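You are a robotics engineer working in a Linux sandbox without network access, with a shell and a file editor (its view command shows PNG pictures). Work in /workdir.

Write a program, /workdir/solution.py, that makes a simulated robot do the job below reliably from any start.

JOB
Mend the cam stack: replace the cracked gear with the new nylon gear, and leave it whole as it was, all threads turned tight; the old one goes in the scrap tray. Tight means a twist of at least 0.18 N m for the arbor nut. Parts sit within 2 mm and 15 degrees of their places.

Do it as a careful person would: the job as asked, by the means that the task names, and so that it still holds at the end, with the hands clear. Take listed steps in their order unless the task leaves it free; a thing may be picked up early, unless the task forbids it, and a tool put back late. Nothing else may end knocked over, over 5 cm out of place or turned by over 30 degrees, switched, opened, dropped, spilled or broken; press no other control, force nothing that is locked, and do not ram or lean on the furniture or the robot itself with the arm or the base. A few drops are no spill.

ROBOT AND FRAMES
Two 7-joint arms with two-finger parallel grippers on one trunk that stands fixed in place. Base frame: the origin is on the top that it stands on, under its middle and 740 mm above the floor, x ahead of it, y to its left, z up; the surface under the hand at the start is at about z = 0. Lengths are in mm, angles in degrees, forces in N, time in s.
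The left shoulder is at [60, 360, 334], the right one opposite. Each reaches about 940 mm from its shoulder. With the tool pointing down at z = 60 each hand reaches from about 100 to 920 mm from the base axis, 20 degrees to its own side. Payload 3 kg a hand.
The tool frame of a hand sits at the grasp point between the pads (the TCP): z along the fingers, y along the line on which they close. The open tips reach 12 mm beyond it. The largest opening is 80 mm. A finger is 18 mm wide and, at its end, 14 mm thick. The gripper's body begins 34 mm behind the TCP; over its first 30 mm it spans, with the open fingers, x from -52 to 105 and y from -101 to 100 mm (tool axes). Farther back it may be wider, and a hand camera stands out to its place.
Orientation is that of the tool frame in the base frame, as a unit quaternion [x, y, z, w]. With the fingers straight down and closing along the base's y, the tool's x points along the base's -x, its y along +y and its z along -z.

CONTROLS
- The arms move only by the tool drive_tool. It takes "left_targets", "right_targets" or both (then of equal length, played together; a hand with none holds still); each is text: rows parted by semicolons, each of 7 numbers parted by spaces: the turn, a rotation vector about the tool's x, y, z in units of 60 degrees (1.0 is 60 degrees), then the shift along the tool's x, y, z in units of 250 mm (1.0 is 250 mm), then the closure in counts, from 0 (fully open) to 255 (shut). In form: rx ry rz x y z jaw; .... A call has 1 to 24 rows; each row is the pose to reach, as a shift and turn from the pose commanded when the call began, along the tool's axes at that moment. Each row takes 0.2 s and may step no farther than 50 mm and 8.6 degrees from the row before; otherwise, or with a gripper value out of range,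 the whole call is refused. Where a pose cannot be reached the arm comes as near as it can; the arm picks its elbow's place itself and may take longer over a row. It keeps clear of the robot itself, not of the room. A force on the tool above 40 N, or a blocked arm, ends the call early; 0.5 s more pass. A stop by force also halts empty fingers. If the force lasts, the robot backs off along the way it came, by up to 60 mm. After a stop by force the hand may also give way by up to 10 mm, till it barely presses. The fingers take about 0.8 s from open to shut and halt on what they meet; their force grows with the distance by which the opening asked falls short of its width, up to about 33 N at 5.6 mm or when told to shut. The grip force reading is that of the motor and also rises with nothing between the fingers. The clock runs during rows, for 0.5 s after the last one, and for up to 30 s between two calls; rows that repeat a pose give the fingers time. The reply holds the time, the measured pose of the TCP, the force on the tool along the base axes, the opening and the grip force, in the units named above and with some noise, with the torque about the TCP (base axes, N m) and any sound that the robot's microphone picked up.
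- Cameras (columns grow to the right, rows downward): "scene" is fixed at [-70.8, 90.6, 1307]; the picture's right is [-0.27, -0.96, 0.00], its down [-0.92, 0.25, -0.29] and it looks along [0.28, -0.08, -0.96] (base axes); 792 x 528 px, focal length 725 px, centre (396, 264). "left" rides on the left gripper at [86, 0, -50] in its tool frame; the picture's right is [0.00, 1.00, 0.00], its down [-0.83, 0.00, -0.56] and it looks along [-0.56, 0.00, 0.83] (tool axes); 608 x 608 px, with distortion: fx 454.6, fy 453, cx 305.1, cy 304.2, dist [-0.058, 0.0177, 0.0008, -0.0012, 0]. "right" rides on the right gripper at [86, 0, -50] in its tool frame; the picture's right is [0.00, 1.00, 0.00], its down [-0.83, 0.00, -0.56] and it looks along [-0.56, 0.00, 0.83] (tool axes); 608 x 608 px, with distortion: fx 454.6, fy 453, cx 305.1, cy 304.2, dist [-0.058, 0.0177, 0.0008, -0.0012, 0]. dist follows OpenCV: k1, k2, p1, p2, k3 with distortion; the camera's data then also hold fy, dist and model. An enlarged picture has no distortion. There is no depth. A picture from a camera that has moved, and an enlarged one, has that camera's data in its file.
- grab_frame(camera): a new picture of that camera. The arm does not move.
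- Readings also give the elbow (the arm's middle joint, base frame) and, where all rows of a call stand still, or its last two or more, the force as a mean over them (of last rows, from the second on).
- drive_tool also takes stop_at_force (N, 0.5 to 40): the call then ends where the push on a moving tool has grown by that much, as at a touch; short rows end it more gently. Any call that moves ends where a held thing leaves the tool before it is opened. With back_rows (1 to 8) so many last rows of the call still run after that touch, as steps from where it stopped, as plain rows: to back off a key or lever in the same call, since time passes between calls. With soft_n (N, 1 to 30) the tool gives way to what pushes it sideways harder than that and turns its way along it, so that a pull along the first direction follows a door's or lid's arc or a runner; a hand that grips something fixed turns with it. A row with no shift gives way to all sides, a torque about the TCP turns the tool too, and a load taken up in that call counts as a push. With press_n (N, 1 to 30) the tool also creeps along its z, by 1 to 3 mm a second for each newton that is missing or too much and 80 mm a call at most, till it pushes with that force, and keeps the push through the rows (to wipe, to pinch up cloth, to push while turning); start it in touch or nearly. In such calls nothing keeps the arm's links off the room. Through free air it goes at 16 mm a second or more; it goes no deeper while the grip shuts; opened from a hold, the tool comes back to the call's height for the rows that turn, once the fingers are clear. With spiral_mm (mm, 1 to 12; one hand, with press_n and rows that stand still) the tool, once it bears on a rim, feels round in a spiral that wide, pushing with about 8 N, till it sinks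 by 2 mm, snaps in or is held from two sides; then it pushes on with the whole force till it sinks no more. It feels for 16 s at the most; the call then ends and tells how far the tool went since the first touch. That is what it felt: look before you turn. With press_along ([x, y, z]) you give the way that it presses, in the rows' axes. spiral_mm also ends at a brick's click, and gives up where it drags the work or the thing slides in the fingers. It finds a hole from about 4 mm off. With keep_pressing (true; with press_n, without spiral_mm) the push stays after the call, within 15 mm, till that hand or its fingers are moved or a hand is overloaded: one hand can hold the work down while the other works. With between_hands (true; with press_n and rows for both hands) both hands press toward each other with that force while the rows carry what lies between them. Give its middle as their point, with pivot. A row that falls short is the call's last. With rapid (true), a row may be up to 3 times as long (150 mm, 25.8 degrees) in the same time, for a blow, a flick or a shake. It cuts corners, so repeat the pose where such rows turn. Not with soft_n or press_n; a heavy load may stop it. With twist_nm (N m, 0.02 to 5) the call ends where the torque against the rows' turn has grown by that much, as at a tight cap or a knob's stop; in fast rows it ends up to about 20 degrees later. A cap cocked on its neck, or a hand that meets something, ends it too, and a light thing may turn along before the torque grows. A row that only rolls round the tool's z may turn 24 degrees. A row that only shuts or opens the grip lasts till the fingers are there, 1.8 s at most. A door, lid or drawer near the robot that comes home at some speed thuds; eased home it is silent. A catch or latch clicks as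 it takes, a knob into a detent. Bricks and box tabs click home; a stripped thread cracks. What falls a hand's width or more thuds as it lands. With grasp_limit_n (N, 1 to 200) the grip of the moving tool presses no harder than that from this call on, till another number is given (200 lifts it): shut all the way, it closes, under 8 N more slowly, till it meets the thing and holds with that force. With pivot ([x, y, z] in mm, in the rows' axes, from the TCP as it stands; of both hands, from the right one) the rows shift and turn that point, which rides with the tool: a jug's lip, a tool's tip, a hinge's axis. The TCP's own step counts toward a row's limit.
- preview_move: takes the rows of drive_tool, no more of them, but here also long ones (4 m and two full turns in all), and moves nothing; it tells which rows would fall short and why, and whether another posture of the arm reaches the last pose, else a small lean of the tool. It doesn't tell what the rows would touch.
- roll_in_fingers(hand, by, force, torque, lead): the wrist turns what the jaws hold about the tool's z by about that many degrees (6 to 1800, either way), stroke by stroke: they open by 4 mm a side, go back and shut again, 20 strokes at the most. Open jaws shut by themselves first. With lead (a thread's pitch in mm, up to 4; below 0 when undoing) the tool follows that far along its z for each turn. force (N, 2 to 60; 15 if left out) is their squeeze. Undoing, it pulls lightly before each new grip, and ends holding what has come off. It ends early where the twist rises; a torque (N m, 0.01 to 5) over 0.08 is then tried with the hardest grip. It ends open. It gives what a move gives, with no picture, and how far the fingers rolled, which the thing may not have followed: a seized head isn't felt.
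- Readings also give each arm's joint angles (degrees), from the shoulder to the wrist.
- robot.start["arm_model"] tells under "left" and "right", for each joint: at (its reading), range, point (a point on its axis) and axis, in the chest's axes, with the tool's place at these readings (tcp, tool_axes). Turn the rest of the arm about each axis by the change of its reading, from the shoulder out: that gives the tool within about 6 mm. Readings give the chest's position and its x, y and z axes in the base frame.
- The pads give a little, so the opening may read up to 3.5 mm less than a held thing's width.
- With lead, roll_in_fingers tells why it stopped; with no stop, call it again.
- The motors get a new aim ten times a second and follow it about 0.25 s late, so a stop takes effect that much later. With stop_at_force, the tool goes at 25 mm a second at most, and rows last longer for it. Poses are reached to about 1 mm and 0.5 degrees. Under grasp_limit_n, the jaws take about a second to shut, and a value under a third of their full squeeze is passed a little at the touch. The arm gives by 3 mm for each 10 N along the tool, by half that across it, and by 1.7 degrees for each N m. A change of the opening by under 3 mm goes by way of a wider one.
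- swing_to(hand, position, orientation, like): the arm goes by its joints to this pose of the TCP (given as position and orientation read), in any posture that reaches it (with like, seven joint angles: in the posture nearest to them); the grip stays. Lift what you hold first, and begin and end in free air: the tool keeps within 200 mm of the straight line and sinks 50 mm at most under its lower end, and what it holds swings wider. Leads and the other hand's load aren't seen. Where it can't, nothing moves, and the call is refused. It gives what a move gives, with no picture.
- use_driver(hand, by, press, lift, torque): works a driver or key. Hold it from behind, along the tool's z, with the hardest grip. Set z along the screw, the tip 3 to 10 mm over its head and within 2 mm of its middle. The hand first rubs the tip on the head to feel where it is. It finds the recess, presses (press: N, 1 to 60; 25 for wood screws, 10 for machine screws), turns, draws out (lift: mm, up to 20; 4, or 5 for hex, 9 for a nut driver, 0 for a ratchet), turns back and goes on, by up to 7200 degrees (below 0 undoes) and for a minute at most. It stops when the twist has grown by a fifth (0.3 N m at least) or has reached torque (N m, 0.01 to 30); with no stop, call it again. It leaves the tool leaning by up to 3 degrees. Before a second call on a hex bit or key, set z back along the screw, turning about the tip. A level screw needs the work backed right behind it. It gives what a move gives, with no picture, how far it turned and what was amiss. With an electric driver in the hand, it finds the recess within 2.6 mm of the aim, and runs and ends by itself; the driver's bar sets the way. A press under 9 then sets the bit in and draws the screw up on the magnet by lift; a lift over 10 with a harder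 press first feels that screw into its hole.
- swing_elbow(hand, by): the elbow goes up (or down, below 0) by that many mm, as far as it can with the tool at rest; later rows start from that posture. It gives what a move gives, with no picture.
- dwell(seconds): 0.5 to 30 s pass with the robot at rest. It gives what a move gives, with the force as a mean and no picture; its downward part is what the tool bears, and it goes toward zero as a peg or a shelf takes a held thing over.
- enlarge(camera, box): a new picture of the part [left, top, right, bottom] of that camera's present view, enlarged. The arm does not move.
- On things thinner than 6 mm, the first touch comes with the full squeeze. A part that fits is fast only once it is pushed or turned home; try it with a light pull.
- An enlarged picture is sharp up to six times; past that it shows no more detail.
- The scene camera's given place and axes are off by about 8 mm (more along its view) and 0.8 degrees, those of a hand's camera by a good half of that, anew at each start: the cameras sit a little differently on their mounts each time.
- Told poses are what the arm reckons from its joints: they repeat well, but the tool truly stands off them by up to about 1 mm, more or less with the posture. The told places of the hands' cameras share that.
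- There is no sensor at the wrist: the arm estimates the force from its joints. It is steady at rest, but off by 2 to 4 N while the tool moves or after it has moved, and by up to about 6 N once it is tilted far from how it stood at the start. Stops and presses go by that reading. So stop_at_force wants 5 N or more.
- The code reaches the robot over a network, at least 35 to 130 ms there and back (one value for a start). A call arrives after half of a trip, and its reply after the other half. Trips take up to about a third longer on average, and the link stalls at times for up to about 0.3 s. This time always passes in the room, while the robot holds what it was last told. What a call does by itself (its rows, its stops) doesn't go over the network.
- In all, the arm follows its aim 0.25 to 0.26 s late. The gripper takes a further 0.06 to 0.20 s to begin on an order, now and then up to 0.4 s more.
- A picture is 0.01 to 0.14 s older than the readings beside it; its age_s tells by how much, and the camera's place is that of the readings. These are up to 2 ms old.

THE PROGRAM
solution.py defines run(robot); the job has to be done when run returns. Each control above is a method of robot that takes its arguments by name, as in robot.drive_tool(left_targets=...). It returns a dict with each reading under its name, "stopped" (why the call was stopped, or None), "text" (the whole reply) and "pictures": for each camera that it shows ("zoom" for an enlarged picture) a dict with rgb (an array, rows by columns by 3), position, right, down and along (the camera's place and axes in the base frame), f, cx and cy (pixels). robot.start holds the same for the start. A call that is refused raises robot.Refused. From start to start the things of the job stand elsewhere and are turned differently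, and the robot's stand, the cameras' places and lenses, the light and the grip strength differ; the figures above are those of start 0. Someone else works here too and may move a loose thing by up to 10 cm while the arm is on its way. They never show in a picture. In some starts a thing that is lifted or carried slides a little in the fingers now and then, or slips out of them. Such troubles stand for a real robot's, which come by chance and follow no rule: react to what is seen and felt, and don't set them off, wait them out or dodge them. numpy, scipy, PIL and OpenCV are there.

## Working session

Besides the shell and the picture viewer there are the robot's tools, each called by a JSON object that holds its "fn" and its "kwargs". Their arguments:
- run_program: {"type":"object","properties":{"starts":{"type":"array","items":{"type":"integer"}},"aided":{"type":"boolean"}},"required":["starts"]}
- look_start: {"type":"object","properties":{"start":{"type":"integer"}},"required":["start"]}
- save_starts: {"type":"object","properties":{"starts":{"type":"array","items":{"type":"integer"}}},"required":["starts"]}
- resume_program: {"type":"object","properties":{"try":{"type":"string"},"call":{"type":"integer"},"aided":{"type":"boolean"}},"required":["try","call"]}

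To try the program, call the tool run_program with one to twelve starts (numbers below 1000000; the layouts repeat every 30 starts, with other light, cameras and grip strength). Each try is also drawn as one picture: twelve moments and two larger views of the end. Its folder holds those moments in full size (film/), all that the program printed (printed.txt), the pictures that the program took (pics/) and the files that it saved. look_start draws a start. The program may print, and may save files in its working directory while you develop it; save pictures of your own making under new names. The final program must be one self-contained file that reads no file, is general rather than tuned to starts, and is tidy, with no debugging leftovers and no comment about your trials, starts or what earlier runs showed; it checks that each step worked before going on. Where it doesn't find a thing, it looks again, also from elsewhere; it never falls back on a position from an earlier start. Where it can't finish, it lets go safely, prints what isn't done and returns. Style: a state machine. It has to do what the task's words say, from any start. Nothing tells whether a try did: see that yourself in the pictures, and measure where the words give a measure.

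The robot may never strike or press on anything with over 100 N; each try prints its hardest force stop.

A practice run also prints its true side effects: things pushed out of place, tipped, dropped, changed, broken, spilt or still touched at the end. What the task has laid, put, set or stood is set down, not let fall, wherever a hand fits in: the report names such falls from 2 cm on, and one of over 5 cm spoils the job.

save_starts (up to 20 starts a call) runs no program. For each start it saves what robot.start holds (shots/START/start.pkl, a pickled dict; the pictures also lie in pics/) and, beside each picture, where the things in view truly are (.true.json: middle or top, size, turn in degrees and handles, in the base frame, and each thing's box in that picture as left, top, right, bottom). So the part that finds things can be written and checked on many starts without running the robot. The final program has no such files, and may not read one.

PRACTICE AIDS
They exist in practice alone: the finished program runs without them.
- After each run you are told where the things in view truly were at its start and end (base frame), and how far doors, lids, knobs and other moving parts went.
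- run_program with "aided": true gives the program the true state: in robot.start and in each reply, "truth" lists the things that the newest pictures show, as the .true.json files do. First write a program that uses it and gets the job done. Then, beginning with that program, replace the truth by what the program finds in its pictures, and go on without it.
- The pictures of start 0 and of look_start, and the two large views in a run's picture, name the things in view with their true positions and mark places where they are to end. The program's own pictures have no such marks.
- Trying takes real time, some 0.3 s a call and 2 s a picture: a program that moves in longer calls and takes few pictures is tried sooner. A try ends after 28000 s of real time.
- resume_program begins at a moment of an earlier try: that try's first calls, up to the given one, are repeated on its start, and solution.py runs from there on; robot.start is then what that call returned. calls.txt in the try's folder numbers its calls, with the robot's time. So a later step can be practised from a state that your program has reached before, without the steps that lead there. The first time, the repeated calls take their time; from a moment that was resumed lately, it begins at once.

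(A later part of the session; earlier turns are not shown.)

```bash
cd /workdir && ls && wc -l src/* && cat dev/build.sh && cat dev/ed.py && cat src/6_job.py
```

```text
__pycache__
dev
pics
runs
shots
solution.py
src
start0
  110 src/1_geometry.py
  153 src/2_models.py
  312 src/3_vision.py
  211 src/4_arm.py
  220 src/5_bench.py
  588 src/6_job.py
 1594 total
#!/bin/bash
cd /workdir; cat src/[1-9]*.py > solution.py
[ "$1" != final ] && cat dev/debug.py >> solution.py
[ -n "$2" ] && cat $2 >> solution.py
python3 -m py_compile solution.py && wc -l solution.py
import glob
def rep(old,new,n=1):
    hits=[(f,open(f).read()) for f in glob.glob('/workdir/src/*.py')]; hits=[(f,s) for f,s in hits if old in s]
    c=sum(s.count(old) for f,s in hits); assert c==n,(c,old[:80])
    for f,s in hits: open(f,'w').write(s.replace(old,new))
def between(a,b,new):
    hits=[(f,open(f).read()) for f in glob.glob('/workdir/src/*.py')]; hits=[(f,s) for f,s in hits if a in s]
    assert len(hits)==1 and hits[0][1].count(a)==1,(len(hits),a); f,s=hits[0]; i=s.index(a); j=s.index(b,i+1) if b else len(s)
    open(f,'w').write(s[:i]+new+s[j:])
# ------------------------------------------------------------------------------- the job

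SLANT = 40.0
HOVER = 55.0
GAPE = 16.0
SEATED = 3.5
TWIST = 45
RETRY_SPINS = (0, 7, -7)
MOST_SETBACKS = 12
MOST_STEPS = 220
# Survey poses for the right arm (x, y, z, heading, slant); the left arm's are mirrored.
STATIONS = [(370, -170, 340, -20, 14), (340, 20, 340, 20, 20), (340, 200, 340, 55, 20)]
FURTHER_STATIONS = [(250, 230, 330, 30, 30), (240, 0, 330, 0, 34), (380, -60, 330, -70, 10),
                    (380, -330, 360, -40, 20)]


class State(enum.Enum):
    """Each value names the method of Job that does the step and returns the next state."""
    START = "start"
    CHOOSE = "choose"
    SEARCH = "search"
    UNSCREW = "unscrew"
    LIFT_OFF = "lift_off"
    PARK = "park"
    SCRAP = "scrap"
    FETCH = "fetch"
    MOUNT = "mount"
    SCREW_DOWN = "screw_down"
    TIGHTEN = "tighten"
    INSPECT = "inspect"
    RECOVER = "recover"
    GIVE_UP = "give_up"
    UNLOAD = "unload"
    RETIRE = "retire"
    REPORT = "report"
    END = None


def headings_round(first, step=15):
    return sorted(np.arange(first - 180, first + 180, step), key=lambda heading: abs(heading - first))


class Job:
    """The state machine's steps."""

    def __init__(self, robot):
        self.robot = robot
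        self.arms = [Arm(robot, "right"), Arm(robot, "left")]
        self.bench = Bench(self.arms)
        self.pilot = Pilot(self.bench)
        self.cam_order = list(self.bench.cams)
        self.top_rise = 0.0
        self.nut_astray = False
        self.tight = False
        self.misfits = 0
        self.awkward_spots = []

    @property
    def wanted(self):
        return [self.bench.new_gear, *self.cam_order, self.bench.nut]

    # -- moving and looking

    def go(self, choices, opening, but=(), tight=True):
        """Go to one of the choices with the loaded arm, or with either if none is loaded."""
        arrived = self.pilot.go([self.arm] if self.arm.load else self.arms, choices, opening, but, tight)
        if not arrived:
            return None
        self.arm, poses = arrived
        if not self.arm.pad_view:
            calibrate_on_pads(self.arm.picture())
        return poses

    def look(self, point=None, radius=0):
        """A picture with the fingers and their load left out."""
        view = self.arm.picture(point, radius)
        view.hide_fingers()
        if self.arm.load:
            view.hide(carry(view.tool @ self.arm.hold, self.arm.load.surface * [1.05, 1.05, 1]))
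        return view

    def sight_level(self, thing):
        """Measure the holder or the tray again; returns the view."""
        view = self.look(thing.middle(thing.pose), thing.radius + 4)
        unhidden = view.hidden.copy()
        if thing is self.bench.holder:
            self.bench.hide_stack(view, len(self.bench.stack))
        score, pose = fit_level(view, thing, thing.pose, 15, 10)
        view.hidden, view.fields = unhidden, {}
        thing.pose = levelled(pose) if score > SURE else None
        if thing.pose is None:
            raise Setback("the %s is not where it was" % thing.name)
        return view

    def sight_part(self, part):
        """Measure a loose part again."""
        view = self.look(part.middle(part.pose), part.radius + 14)
        score, pose = fit_part(view, part, part.pose, 12)
        if score < FOUND:
            part.pose = None
            raise Setback("the %s is not where it was" % part.name)
        part.pose = self.settled(part, pose)

    @staticmethod
    def settled(part, pose):
        """The pose, made exactly level if it is nearly so."""
        lying = part.lying(pose) @ shift(z=part.height)
        return levelled(lying) @ inv(lying) @ pose if tilt(lying) < 5 else pose

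    def sight_load(self):
        """Measure how the part sits between the fingers."""
        arm, part = self.arm, self.arm.load
        view = arm.picture(part.middle(arm.pose @ arm.hold), part.radius + 7)
        score, pose = fit_part(view, part, view.tool @ arm.hold, 10, either_face=False)
        if score < FOUND:
            return False
        arm.hold = inv(view.tool) @ pose
        if not part.period:
            arm.hold = arm.hold @ turn(z=heading_of(inv(arm.hold)))
        return True

    def over_stack(self):
        """Look at the holder from above, with the hand as it takes parts off the arbor."""
        above = self.bench.holder.pose @ shift(z=STUD_TOP + 34)
        if not self.go([[above @ grip_pose(heading, SLANT)] for heading in (0, 30, -30, 60, -60)], FULLY_OPEN):
            raise Stuck("no hand gets over the arbor")
        return self.sight_level(self.bench.holder)

    def on_arbor(self, view, part, level):
        """Fit a part on the arbor, at or above its seat; returns the agreement and how high above."""
        seat = self.bench.seat(level)
        height = place(inv(self.bench.holder.pose) @ seat)[2]
        self.bench.hide_arbor(view, height + part.height)
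        guesses = [seat @ shift(z=rise) @ turn(z=spin)
                   for rise in np.arange(0, STUD_TOP - height + 2, 3.0) for spin in (-5, -2.5, 0, 2.5, 5)]
        score, pose = fit_pose(view, part.edges, view.match(part.edges, guesses, 2, 0.6)[0], (2, 2, 9, 0.5, 0.5, 9))
        rise = place(inv(seat) @ pose)[2]
        return score * (apart(seat, pose) < 4 and rise > -4), rise

    def sight_top(self):
        """Check which part is uppermost on the arbor and how far it stands above its seat."""
        stack, view = self.bench.stack, self.over_stack()
        level = len(stack) - 1
        unsorted = stack[0] is self.bench.old_gear and stack[-1] in self.bench.cams
        score, self.top_rise, part = best_of(
            (*self.on_arbor(view, part, level), part) for part in (stack[1:] if unsorted else stack[-1:]))
        if score < SURE:
            self.top_rise = 0.0
            raise Setback("the %s is not on the arbor" % stack.pop().name)
        if unsorted:
            stack.remove(part)
            stack.append(part)
            self.cam_order[:level] = stack[1:]

    def spot(self, plan, thing):
        """Try to find a thing in a survey view, checking each likely place in an enlargement."""
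        bench = self.bench
        allowed = PLAN[..., 0] < place(bench.board[0])[0] + bench.board[1][0] + 25
        for other in bench.things:
            if isinstance(other, Part) and other.pose is not None:
                allowed &= norm(PLAN - place(other.pose)[:2], axis=2) > 0.6 * other.radius
        for _, x, y in plan.candidates(thing, allowed)[:3]:
            guess = shift(x, y, BOARD_TOP)
            if isinstance(thing, Part):
                score, pose = fit_part(self.look(thing.middle(guess), thing.radius + 18), thing, guess, 14)
                pose = self.settled(thing, pose)
            else:
                rough = fit_level(plan.view, thing, guess, 70, 180)[1]
                score, pose = fit_level(self.look(thing.middle(rough), thing.radius + 8), thing, rough, 8, 4)
                pose = levelled(pose)
            if score > FOUND:
                thing.pose = pose
                return

    def survey(self, arm, station):
        """Take a whole view from a survey pose; None if the arm cannot get there."""
        if not self.pilot.go([arm], [[self.pilot.station(arm, *station)]], FULLY_OPEN):
            return None
        self.arm = arm
        if not arm.pad_view:
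            calibrate_on_pads(arm.picture())
        view = self.look()
        if self.bench.holder.pose is not None:
            self.bench.hide_stack(view, len(self.bench.stack))
        return Plan(view)

    # -- handling

    def descend(self, part, grip, axis):
        """Bring the open fingers down round a part, along its axis."""
        arm = self.arm
        arm.move(shift(*axis * (part.height + 4)) @ grip)
        if arm.feel(shift(*axis * 3) @ grip, 3.5, force=8) or arm.feel(grip, 1.5, force=8):
            if norm(place(arm.pose) - place(grip)) > 2.5:
                raise Setback("the fingers met something beside the %s" % part.name)

    def close_on(self, part, pose, grip):
        """Take a part that lies at the pose."""
        arm = self.arm
        self.descend(part, grip, part.lying(pose)[:3, 2])
        arm.set_jaws(0)
        if not arm.holds(part):
            raise Setback("the fingers did not get hold of the %s" % part.name)
        arm.load, arm.hold, part.pose = part, inv(arm.pose) @ pose, None

    def lower(self, goal, stride):
        """Lower the load toward a pose of its own; returns by how much it stays above it."""
        arm = self.arm
        for _ in range(2):
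            arm.feel(goal @ inv(arm.hold), stride, force=7)
            short = place(inv(goal) @ arm.pose @ arm.hold)[2] * np.sign(goal[2, 2])
            if short < 3 or arm.read("force")[2] > 7:
                break
        return short

    def let_go(self):
        part, self.arm.load = self.arm.load, None
        self.arm.set_jaws(part.width + 8)
        return part

    def set_down(self, tool):
        """Set the load down where it would be with the tool at that pose."""
        arm = self.arm
        goal = tool @ arm.hold
        arm.move(shift(z=21) @ tool)
        if self.lower(shift(z=4) @ goal, 3) > 3 or self.lower(shift(z=-1) @ goal, 1) > 8:
            self.bench.bumps.append(carry(goal, arm.load.surface))
            raise Setback("something is in the way of the %s" % arm.load.name)
        part = self.let_go()
        part.pose = goal
        arm.rise(HOVER)
        self.sight_part(part)

    def placings(self, spots):
        """Choices that set the load level on one of the spots, each a position and a heading."""
        arm = self.arm
        lying = arm.load.lying(arm.pose @ arm.hold)
        grip = inv(lying) @ arm.pose
        tips = min(0, carry(grip, corners(finger_boxes(arm.load.width)))[:, 2].min() - 0.3)
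        tools = [shift(*spot) @ shift(z=-tips) @ turn(z=heading - heading_of(grip)) @ grip for spot, heading in spots]
        return [[shift(z=HOVER) @ tool, tool] for tool in tools]

    def mountable(self):
        """Whether the load sits in the fingers so that it can go onto the arbor."""
        off = step_to(grip_pose(0, SLANT), inv(self.arm.hold))
        return bool(np.all(abs(off) < [4, 3, 5, 4, 5, 10]))

    def take_nut(self):
        """Bring the open fingers round the nut on the arbor, pointing straight down."""
        bench, nut = self.bench, self.bench.nut
        self.sight_top()
        pose = bench.seat(len(bench.stack) - 1) @ shift(z=self.top_rise)
        grips = [shift(*place(pose)) @ grip_pose(heading, 0) for heading in headings_round(-65, 30)]
        poses = self.go([[shift(z=24) @ grip, grip] for grip in grips], nut.width + GAPE, but=[bench.holder])
        if not poses:
            raise Stuck("no hand gets at the nut")
        self.descend(nut, poses[1], pose[:3, 2])
        return poses[1]

    def recentre(self, grip):
        """Bring the open fingers back onto the grip's axis, at their present height and heading."""
        arm = self.arm
        arm.opening = self.bench.nut.width + GAPE
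        arm.move(shift(*place(grip)[:2], place(arm.pose)[2]) @ attitude(heading_of(arm.pose), 0))

    def slide_on(self, goal, stride, slack):
        """Lower the load along the arbor, feeling for the way if it catches; True if it got there."""
        arm = self.arm
        if self.lower(goal, stride) <= slack:
            return True
        arm.feel_round()
        held = arm.pose @ arm.hold
        arm.hold = inv(arm.pose) @ shift(*(place(goal) - place(held))[:2]) @ held
        return self.lower(goal, stride) <= slack

    # -- states

    def start(self):
        """Survey the bench and calibrate the working hand's camera on the holder."""
        bench, plans, views = self.bench, [], []
        for arm in self.arms:
            arm.rise(max(0, 400 - place(arm.pose)[2]))
        for station in STATIONS:
            plan = self.survey(self.arms[0], station)
            if plan:
                plans.append(plan)
                bench.set_board(plans)
                for thing in bench.missing():
                    self.spot(plan, thing)
                if bench.holder.pose is not None:
                    views.append(self.look(bench.holder.middle(bench.holder.pose), bench.holder.radius + 4))
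        if not plans:
            raise Stuck("the arm reaches no survey pose")
        if len(views) > 1:
            for view in views:
                bench.hide_stack(view, len(bench.stack))
            bench.holder.pose = levelled(calibrate_on_thing(self.arm, views, bench.holder.edges, bench.holder.pose))
        return State.CHOOSE

    def choose(self):
        """Pick the next step from where the parts are."""
        bench, load = self.bench, self.arm.load
        stack = bench.stack
        sound = stack == self.wanted[:len(stack)]
        if bench.missing():
            return State.SEARCH
        if load is bench.old_gear:
            return State.SCRAP
        if load:
            return State.MOUNT if sound and load is self.wanted[len(stack)] and self.mountable() else State.PARK
        if bench.nut in stack:
            if not sound or self.nut_astray:
                return State.UNSCREW
            if not self.tight:
                return State.SCREW_DOWN
        elif not sound or self.top_rise > SEATED:
            return State.LIFT_OFF
        return State.INSPECT if stack == self.wanted and bench.is_scrapped() else State.FETCH

    def search(self):
        """Look for whatever is missing: on the arbor, then from one survey pose after another."""
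        bench = self.bench
        if bench.holder.pose is not None and not self.arm.load and bench.nut not in bench.stack:
            for part in [thing for thing in bench.missing() if isinstance(thing, Part)]:
                score, rise = self.on_arbor(self.over_stack(), part, len(bench.stack))
                if score > SURE:
                    bench.stack.append(part)
                    self.top_rise = rise
        arm = self.arm if self.arm.load else self.arms[0]
        for station in 2 * (STATIONS + FURTHER_STATIONS):
            if not bench.missing():
                break
            plan = self.survey(arm, station)
            for thing in bench.missing() if plan else []:
                self.spot(plan, thing)
        if bench.missing():
            raise Stuck("the %s is nowhere to be seen" % bench.missing()[0].name)
        return State.CHOOSE

    def unscrew(self):
        """Turn the nut off its thread and lift it clear."""
        bench, nut = self.bench, self.bench.nut
        self.tight = False
        grip = self.take_nut()
        arm = self.arm
        for _ in range(6):
            arm.roll(by=-810, force=30, lead=-PITCH)
            if arm.holds(nut):
                break
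            self.recentre(grip)
        else:
            raise Setback("the nut did not come off")
        arm.set_jaws(0)
        arm.load, arm.hold = bench.stack.pop(), inv(grip_pose(0, 0))
        self.top_rise, self.nut_astray = 0.0, False
        return self.draw_off()

    def draw_off(self):
        """Raise the load until it is clear of the stud."""
        arm, bench = self.arm, self.bench
        below = STUD_TOP - place(inv(bench.holder.pose) @ arm.pose @ arm.hold)[2]
        clear = shift(z=below + 3) @ arm.aim.pose
        if all(arm.feel(clear, 5, force=9) for _ in range(2)):
            bench.stack.append(self.let_go())
            raise Setback("the %s sticks on the arbor" % bench.stack[-1].name)
        arm.rise(17)
        self.sight_load()
        return State.CHOOSE

    def lift_off(self):
        """Take the uppermost cam or gear off the arbor."""
        bench = self.bench
        self.sight_top()
        part = bench.stack[-1]
        pose = bench.seat(len(bench.stack) - 1) @ shift(z=self.top_rise if self.top_rise > SEATED else 0)
        grip = pose @ grip_pose(0, SLANT)
        above = bench.holder.pose @ shift(z=STUD_TOP + 30) @ grip_pose(0, SLANT)
        if not self.go([[above, grip]], part.width + GAPE, but=[bench.holder]):
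            raise Stuck("no hand gets at the %s" % part.name)
        self.close_on(part, pose, grip)
        bench.stack.pop()
        self.top_rise = 0.0
        return self.draw_off()

    def park(self):
        """Lay the load on a free spot of the board, from where it can be taken for mounting."""
        bench, arm, part = self.bench, self.arm, self.arm.load
        spots = [spot for spot in bench.free_spots(part)
                 if all(norm(spot - awkward) > 40 for awkward in self.awkward_spots)]
        points = bench.obstacles()
        skew = heading_of(inv(part.lying(arm.pose @ arm.hold)) @ arm.pose)
        ways = [(self.pilot.ease(self.arms[0], shift(*spot) @ grip_pose(facing, SLANT), part.width + GAPE, points),
                 spot, facing + skew) for spot in spots for facing in (0, -25, 25, -50)]
        handy = [way[1:] for way in ways if way[0] > 1.2]
        anyhow = itertools.product(spots, headings_round(heading_of(arm.pose), 90))
        poses = self.go(self.placings(handy), part.width + 8, tight=False)
        poses = poses or self.go(self.placings([*handy, *anyhow]), part.width + 8)
        if not poses:
            raise Stuck("there is no free spot for the %s" % part.name)
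        self.set_down(poses[1])
        return State.CHOOSE

    def scrap(self):
        """Lay the cracked gear in the middle of the scrap tray."""
        tray = self.bench.tray
        for _ in range(3):
            before = tray.pose
            middle = carry(before, [0, 0, TRAY_FLOOR])
            spots = [(middle, heading) for heading in headings_round(heading_of(self.arm.pose))]
            choices = [[shift(z=35) @ hover, tool] for hover, tool in self.placings(spots)]
            poses = self.go(choices, self.arm.load.width + 8)
            if not poses:
                return State.PARK
            self.sight_level(tray)
            if norm(step_to(before, tray.pose)) < 6:
                self.sight_load()
                self.set_down(self.placings([(carry(tray.pose, [0, 0, TRAY_FLOOR]), heading_of(poses[1]))])[0][1])
                break
        return State.CHOOSE

    def fetch(self):
        """Pick up the next part: ready for mounting if it lies well, otherwise any way it can be had."""
        bench = self.bench
        part = self.wanted[len(bench.stack)] if bench.is_scrapped() else bench.old_gear
        lying = part.lying(part.pose)

        def choices(headings, slants):
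            return [[lying @ shift(z=HOVER) @ grip_pose(heading, slant), lying @ grip_pose(heading, slant)]
                    for slant in slants for heading in headings]

        poses, headings = None, headings_round(heading_of(inv(lying) @ self.arm.pose))
        if part is not bench.old_gear and tilt(part.pose) < 10:
            ready = choices([0] if part.period else headings, [SLANT])
            self.arm, poses = self.pilot.go(self.arms[:1], ready, part.width + GAPE, [part]) or (self.arm, None)
            if not poses:
                self.awkward_spots.append(place(lying))
        poses = poses or self.go(choices(headings, [0]), part.width + GAPE, [part])
        poses = poses or self.go(choices(headings, [0, 20, 45]), part.width + 7, [part])
        if not poses:
            raise Stuck("no hand gets at the %s" % part.name)
        before = part.pose
        self.sight_part(part)
        if not part.period:
            part.pose = part.pose @ turn(z=yaw(inv(part.pose) @ before))
        if np.all(abs(step_to(before, part.pose)) < 6):
            self.close_on(part, part.pose, part.pose @ inv(before) @ poses[1])
            self.arm.rise(35)
            self.sight_load()
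        return State.CHOOSE

    def mount(self):
        """Put the load onto the arbor: a gear or a cam down to its seat, the nut onto the stud."""
        bench, arm, part = self.bench, self.arm, self.arm.load
        if not self.go([[bench.holder.pose @ shift(z=STUD_TOP + 22) @ inv(arm.hold)]], part.width):
            raise Stuck("the hand does not get the %s over the arbor" % part.name)
        if not (self.sight_load() and self.mountable()):
            return State.PARK
        self.sight_level(bench.holder)
        arbor = bench.holder.pose @ turn(z=RETRY_SPINS[self.misfits % len(RETRY_SPINS)])
        seat = place(inv(arbor) @ bench.seat(len(bench.stack)))[2]
        # A bore's flat passes close to the stud, so the part starts down a little to that side.
        aside = -0.9 * (part is not bench.nut)
        # Each stage: shift along the holder's x, height, stride, and how far short it may end.
        stages = [(0, STUD_TOP - 6, 1, 4)] if part is bench.nut else [
            (aside, SHOULDER + 6, 1.5, 3), (0, SHOULDER - 5, 1.2, 3), (0, seat + 2, 4, 7), (0, seat - 0.7, 1, 9)]
        for height in (11, 4):
            arm.move(arbor @ shift(aside, 0, STUD_TOP + height) @ inv(arm.hold))
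        for x, height, stride, slack in stages:
            if not self.slide_on(arbor @ shift(x, 0, height), stride, slack):
                self.misfits += 1
                raise Setback("the %s did not go onto the arbor" % part.name)
        self.misfits = 0
        bench.stack.append(self.let_go())
        arm.rise(arbor[2, 3] + STUD_TOP + 45 - place(arm.pose)[2])
        if part is not bench.nut:
            self.sight_top()
        return State.CHOOSE

    def screw_down(self):
        """Run the nut down its thread until the twist rises."""
        grip = self.take_nut()
        for _ in range(4 if self.top_rise > SEATED else 2):
            stopped = self.arm.roll(by=810, force=30, lead=PITCH, torque=TIGHT + 0.06)
            self.recentre(grip)
            if stopped:
                break
        return State.TIGHTEN

    def tighten(self):
        """Feel that the nut is down on the stack, twist it with the full grip and prove the torque."""
        arm, nut = self.arm, self.bench.nut
        grip = shift(*place(self.bench.seat(len(self.bench.stack) - 1))) @ grip_pose(arm.neutral_heading(), 0)
        on_top = shift(z=nut.height - TIP_GAP) @ grip
        arm.rise(28)
        arm.opening = nut.radius
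        arm.move(shift(z=12) @ on_top)
        arm.feel(shift(z=-2) @ on_top, 1, force=8)
        self.nut_astray = place(arm.pose)[2] > place(on_top)[2] + SEATED
        if self.nut_astray:
            raise Setback("the nut has not come down onto the stack")
        arm.move(shift(z=6) @ on_top)
        arm.set_jaws(nut.width + GAPE)
        self.descend(nut, grip, -grip[:3, 2])
        for _ in range(3):
            arm.set_jaws(0)
            arm.drive([grip @ turn(z=angle) for angle in range(3, TWIST + 1, 3)], twist_nm=0.6)
            arm.set_jaws(nut.width + GAPE)
            arm.move(grip)
        self.tight = "torque asked" in (arm.roll(by=180, force=30, lead=PITCH, torque=TIGHT + 0.03) or "")
        self.recentre(grip)
        arm.rise(HOVER)
        if not self.tight:
            raise Setback("the nut is not tight yet")
        return State.CHOOSE

    def inspect(self):
        """See that the nut is on the arbor and that the cracked gear still lies in the tray."""
        bench = self.bench
        self.sight_top()
        above = shift(*place(bench.tray.pose)) @ shift(z=130)
        views = [[above @ grip_pose(heading, slant)] for slant in (20, 0) for heading in headings_round(0, 30)]
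        if self.go(views, FULLY_OPEN):
            self.sight_level(bench.tray)
            self.sight_part(bench.old_gear)
        return State.RETIRE if bench.is_scrapped() else State.CHOOSE

    def recover(self):
        """Get the hand free and up after a step that failed."""
        arm = self.arm
        if not arm.load:
            arm.set_jaws(float(arm.read("width")) + 8)
        arm.feel(shift(z=max(20, BOARD_TOP + STUD_TOP + 45 - place(arm.pose)[2])) @ arm.pose, 5, force=15)
        return State.CHOOSE if self.bench.board else State.START

    def give_up(self):
        """Lay what is held on a free spot."""
        self.recover()
        if self.arm.load:
            self.park()
        return State.RETIRE

    def unload(self):
        """Lower what is held straight down until something bears it, and let go."""
        arm = self.arm
        if arm.load:
            arm.feel(shift(z=BOARD_TOP - arm.pose[2, 3]) @ arm.aim.pose, 3, force=8)
            self.let_go()
            arm.rise(HOVER)
        return State.RETIRE

    def retire(self):
        """Take the hands away."""
        for arm in self.arms:
            self.pilot.rest(arm)
        return State.REPORT

    def report(self):
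        """Say what has been done and what has not."""
        stack = self.bench.stack
        undone = ["the %s is not in its place on the arbor" % part.name
                  for level, part in enumerate(self.wanted) if stack[level:level + 1] != [part]]
        undone += ["the arbor nut has not been tightened on the mended stack"] * (not self.tight)
        undone += ["the cracked gear is not in the scrap tray"] * (not self.bench.is_scrapped())
        print("Not done: %s." % "; ".join(undone) if undone else
              "Done: the stack stands on the nylon gear, its nut is tight, and the cracked gear is in the tray.")
        return State.END


# Where a state of the wind-down leads if it fails.
LAST_RESORTS = {State.GIVE_UP: State.UNLOAD, State.UNLOAD: State.RETIRE, State.RETIRE: State.REPORT}


def run(robot):
    job, state, steps, setbacks = Job(robot), State.START, 0, 0
    while state is not State.END:
        steps += 1
        try:
            if steps == MOST_STEPS:
                raise Stuck("the job makes no headway")
            state = getattr(job, state.value)()
        except (Setback, robot.Refused) as trouble:
            print("Setback: %s" % trouble)
            setbacks += 1
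            state = LAST_RESORTS.get(state, State.RECOVER if setbacks < MOST_SETBACKS else State.GIVE_UP)
        except Stuck as trouble:
            print("Cannot go on: %s" % trouble)
            state = LAST_RESORTS.get(state, State.GIVE_UP)
```

```bash
cd /workdir && cat src/5_bench.py
```

```text
# ----------------------------------------------------------------------------- the bench

class Bench:
    """What is known of the things, and which room they leave the hands."""

    def __init__(self, arms):
        self.arms = arms
        self.holder, self.tray, self.nut = make_holder(), make_tray(), make_nut()
        self.old_gear, self.new_gear = make_gear("cracked gear", "yellow"), make_gear("nylon gear", "white")
        self.cams = [make_cam(*cam) for cam in CAMS]
        self.things = [self.holder, self.tray, self.new_gear, self.old_gear, *self.cams, self.nut]
        self.stack = [self.old_gear, *self.cams, self.nut]
        self.board = None
        self.bumps = []
        mast = [grid(range(-30, 91, 15), (-45, -22, 0, 22, 45), (40, 70, 100))]
        mast += [contour(28, z, 10)[:, 0] + [60 - z / 3, 0, 0] for z in range(130, 600, 40)]
        columns = [contour(72, z, 20)[:, 0] + arm.shoulder * [1, 1, 0] for arm in arms for z in range(10, 420, 40)]
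        self.mast, self.robot_body = np.vstack(mast), np.vstack(mast + columns)

    def missing(self):
        away = self.stack + [arm.load for arm in self.arms]
        return [thing for thing in self.things if thing.pose is None and thing not in away]

    def seat(self, level):
        """Pose of the part that has so many parts of the stack below it."""
        return self.holder.pose @ shift(z=COLLAR_TOP + sum(part.height for part in self.stack[:level]))

    def is_scrapped(self):
        if self.old_gear.pose is None or self.tray.pose is None:
            return False
        inside = inv(self.tray.pose) @ self.old_gear.lying(self.old_gear.pose)
        return np.all(abs(place(inside) - [0, 0, TRAY_FLOOR]) < [22, 27, 5]) and tilt(inside) < 10

    def on_board(self, points, margin=0):
        pose, half = self.board
        return np.all(abs(carry(inv(pose), points)[..., :2]) < half - margin, axis=-1)

    def set_board(self, plans):
        area = np.any([plan.board for plan in plans], axis=0)
        count, labels, stats, _ = cv2.connectedComponentsWithStats(area.astype(np.uint8))
        if count < 2:
            raise Setback("the board is not in view")
        largest = labels == 1 + stats[1:, cv2.CC_STAT_AREA].argmax()
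        centre, _, angle = cv2.minAreaRect(PLAN[largest].astype(np.float32))
        pose = shift(*centre, BOARD_TOP) @ turn(z=(angle + 45) % 90 - 45)
        self.board = pose, abs((PLAN[largest] - centre) @ pose[:2, :2]).max(axis=0) + 3

    def obstacles(self, but=()):
        """Points on all that a hand must not touch; the leaflet leans back behind the board."""
        points = [self.robot_body, *self.bumps]
        if self.board:
            pose, half = self.board
            leaflet = grid([half[0] + 15], np.arange(-half[1], half[1], 20), range(0, 270, 22))
            points.append(carry(pose, leaflet + leaflet[:, 2:] * [0.42, 0, 0]))
        points += [carry(thing.pose, thing.surface) for thing in self.things
                   if thing.pose is not None and thing not in but]
        if self.holder.pose is not None and self.holder not in but:
            points += [carry(self.seat(level), part.surface) for level, part in enumerate(self.stack)]
        return np.vstack(points)

    def free_spots(self, part):
        """Places on the board with room for the part; the far rows first, so that none is reached over."""
        board, half = self.board
        spots = carry(board, grid(np.arange(-half[0], half[0], 18), np.arange(-half[1], half[1], 18), [0]))
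        points = self.obstacles()
        low = points[points[:, 2] < 60, :2]
        if self.tray.pose is not None:
            low = np.vstack([low, place(self.tray.pose)[:2]])
        free = [spot for spot in spots[self.on_board(spots, part.radius + 14)]
                if norm(low - spot[:2], axis=1).min() > part.radius + 18]
        return sorted(free, key=lambda spot: norm(spot - place(board)) - 3 * spot[0])

    def headroom(self, points):
        ground = BOARD_TOP * self.on_board(points) if self.board else BOARD_TOP
        return (points[:, 2] - ground).min()

    def hide_stack(self, view, levels):
        """Hide the arbor and the lowest parts on it."""
        view.hide(carry(self.holder.pose, np.vstack([contour(13.5, z, 12)[:, 0] for z in (16, COLLAR_TOP)])))
        self.hide_arbor(view, COLLAR_TOP)
        for level, part in enumerate(self.stack[:levels]):
            view.hide(carry(self.seat(level), part.surface))

    def hide_arbor(self, view, above):
        if above < STUD_TOP:
            radius = 6.3 if above < SHOULDER else 4
            view.hide(carry(self.holder.pose, np.vstack([contour(radius, z, 12)[:, 0] for z in (above, STUD_TOP)])))


def sweep(start, goal, swing, floor):
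    """Tool poses from start to goal, with the heading turning by swing, no lower than floor."""
    leans = [rotvec(inv(attitude(heading_of(pose), 0)) @ pose) for pose in (start, goal)]
    haste = 3 if abs(swing) > 75 else 1
    poses = []
    for share in np.linspace(0, 1, 31):
        lean = leans[0] * max(0, 1 - haste * share) + leans[1] * max(0, 1 - haste * (1 - share))
        x, y, z = place(start) + share * (place(goal) - place(start))
        poses.append(shift(x, y, max(z, floor)) @ attitude(heading_of(start) + share * swing, 0) @ turn(*lean))
    return poses


# Poses of the right arm (x, y, z, heading, slant): in free air over the bench, and out of the way.
HUB = (440, -170, 370, -90, 0)
HOME = (400, -400, 500, -110, 0)


class Pilot:
    """Takes the arms from place to place, one at a time, clear of everything known."""

    def __init__(self, bench):
        self.bench = bench
        self.at_rest = []

    @staticmethod
    def room(arm, tool, opening, points):
        room = gap(tool, hand_boxes(opening), points)
        return min(room, gap(tool @ arm.hold, arm.load.box, points)) if arm.load else room

    def ease(self, arm, tool, opening, points):
        """1 or more for a pose with room and joint travel to spare, 0 or less for an unfit one."""
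        spare = (self.room(arm, tool, opening, points) - 1) / 8
        if spare <= 0 or self.bench.headroom(carry(tool, corners(hand_boxes(opening)))) < -0.5:
            return 0
        joints, margin = arm.chain.solve(tool)
        if tilt(tool) < 150:
            margin = min(margin, joints[5] - 8)  # a slanted hand needs a bent wrist to be steered
        wrist = arm.chain.forward(joints)[1][5]
        other_shoulder = norm((wrist - arm.shoulder * [1, -1, 1])[:2])
        mast = norm(self.bench.mast - wrist, axis=1).min()
        return min(spare, (margin - 4) / 14, (other_shoulder - 250) / 50, (mast - 70) / 50)

    def route(self, arm, goal):
        """Legs of the lowest clear way to the goal."""
        start, points = arm.aim.pose, self.bench.obstacles()
        change = (arm.chain.solve(goal)[0] - arm.read("joint angles")) * arm.chain.axes[:, 2]
        expected = change[[0, 2, 4, 6]].sum()
        swing = expected + wrap(heading_of(goal) - heading_of(start) - expected)
        hand = corners(hand_boxes(arm.opening))

        def room(tool):
            return min(self.room(arm, tool, arm.opening, points), self.bench.headroom(carry(tool, hand)))

        wanted = min(18, room(start) - 1, room(goal) - 1)
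        for floor in np.arange(min(start[2, 3], goal[2, 3]), 560, 15):
            path = sweep(start, goal, swing, floor)
            if all(room(tool) >= wanted for tool in path):
                return [[start, path[0]], path, [path[-1], goal]]
        return None

    def travel(self, arm, goal, onward=()):
        """Go to the goal if it and the onward poses are in reach; False if not."""
        legs = self.route(arm, goal)
        if not legs or not arm.can_follow([*legs[1][::2], goal, *onward]):
            return False
        arm.follow(*legs)
        return True

    @staticmethod
    def station(arm, x, y, z, heading, slant):
        """A pose that is given for the right arm and mirrored for the left one."""
        side = -np.sign(arm.shoulder[1])
        return shift(x, side * y, z) @ attitude(side * heading, slant)

    def untangle(self, arm):
        """Take the arm up into free air and swing it, by its joints, into its upright posture."""
        hub = self.station(arm, *HUB)
        arm.raise_elbow()
        if not self.travel(arm, hub):
            for aloft in (shift(60, 0, 90) @ arm.pose, shift(*place(hub)) @ attitude(heading_of(arm.pose), 0)):
                self.travel(arm, aloft)
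        if arm.pose[2, 3] < 300:
            arm.feel(shift(z=330 - arm.pose[2, 3]) @ arm.aim.pose, 5, force=15)
        if arm.pose[2, 3] < 200:
            raise Setback("the %s arm cannot rise" % arm.side)
        arm.swing(hub)

    def rest(self, arm):
        """Take the arm out of the way."""
        if arm in self.at_rest:
            return
        home = self.station(arm, *HOME)
        if arm.pose[2, 3] < 390 or not self.travel(arm, home):
            self.untangle(arm)
            self.travel(arm, home)
        self.at_rest.append(arm)

    def call(self, arm):
        """Give this arm the bench to itself."""
        for other in self.bench.arms:
            if other is not arm:
                self.rest(other)
        if arm in self.at_rest:
            self.at_rest.remove(arm)
            self.untangle(arm)
        arm.raise_elbow()

    def fitting(self, arm, choices, opening, points, tight):
        """The first few choices that are easy for the arm, then, if allowed, the first few tight ones."""
        for least, most in [(1, math.inf)] + [(0, 1)] * tight:
            yield from itertools.islice(
                (poses for poses in choices
                 if least < min(self.ease(arm, tool, opening, points) for tool in poses) <= most), 8)

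    def go(self, arms, choices, opening, but=(), tight=True):
        """Take an arm to the first pose of one of the choices, whose other poses it can reach too.

        Earlier arms and choices are preferred. Returns the arm and the choice, or None.
        """
        points = self.bench.obstacles(but)
        for arm, afresh in itertools.product(arms, (False, True)):
            for count, poses in enumerate(self.fitting(arm, choices, opening, points, tight)):
                if count == 0:
                    (self.untangle if afresh else self.call)(arm)
                if not arm.load:
                    arm.opening = opening
                if self.travel(arm, poses[0], poses[1:]):
                    return arm, poses
        return None
```

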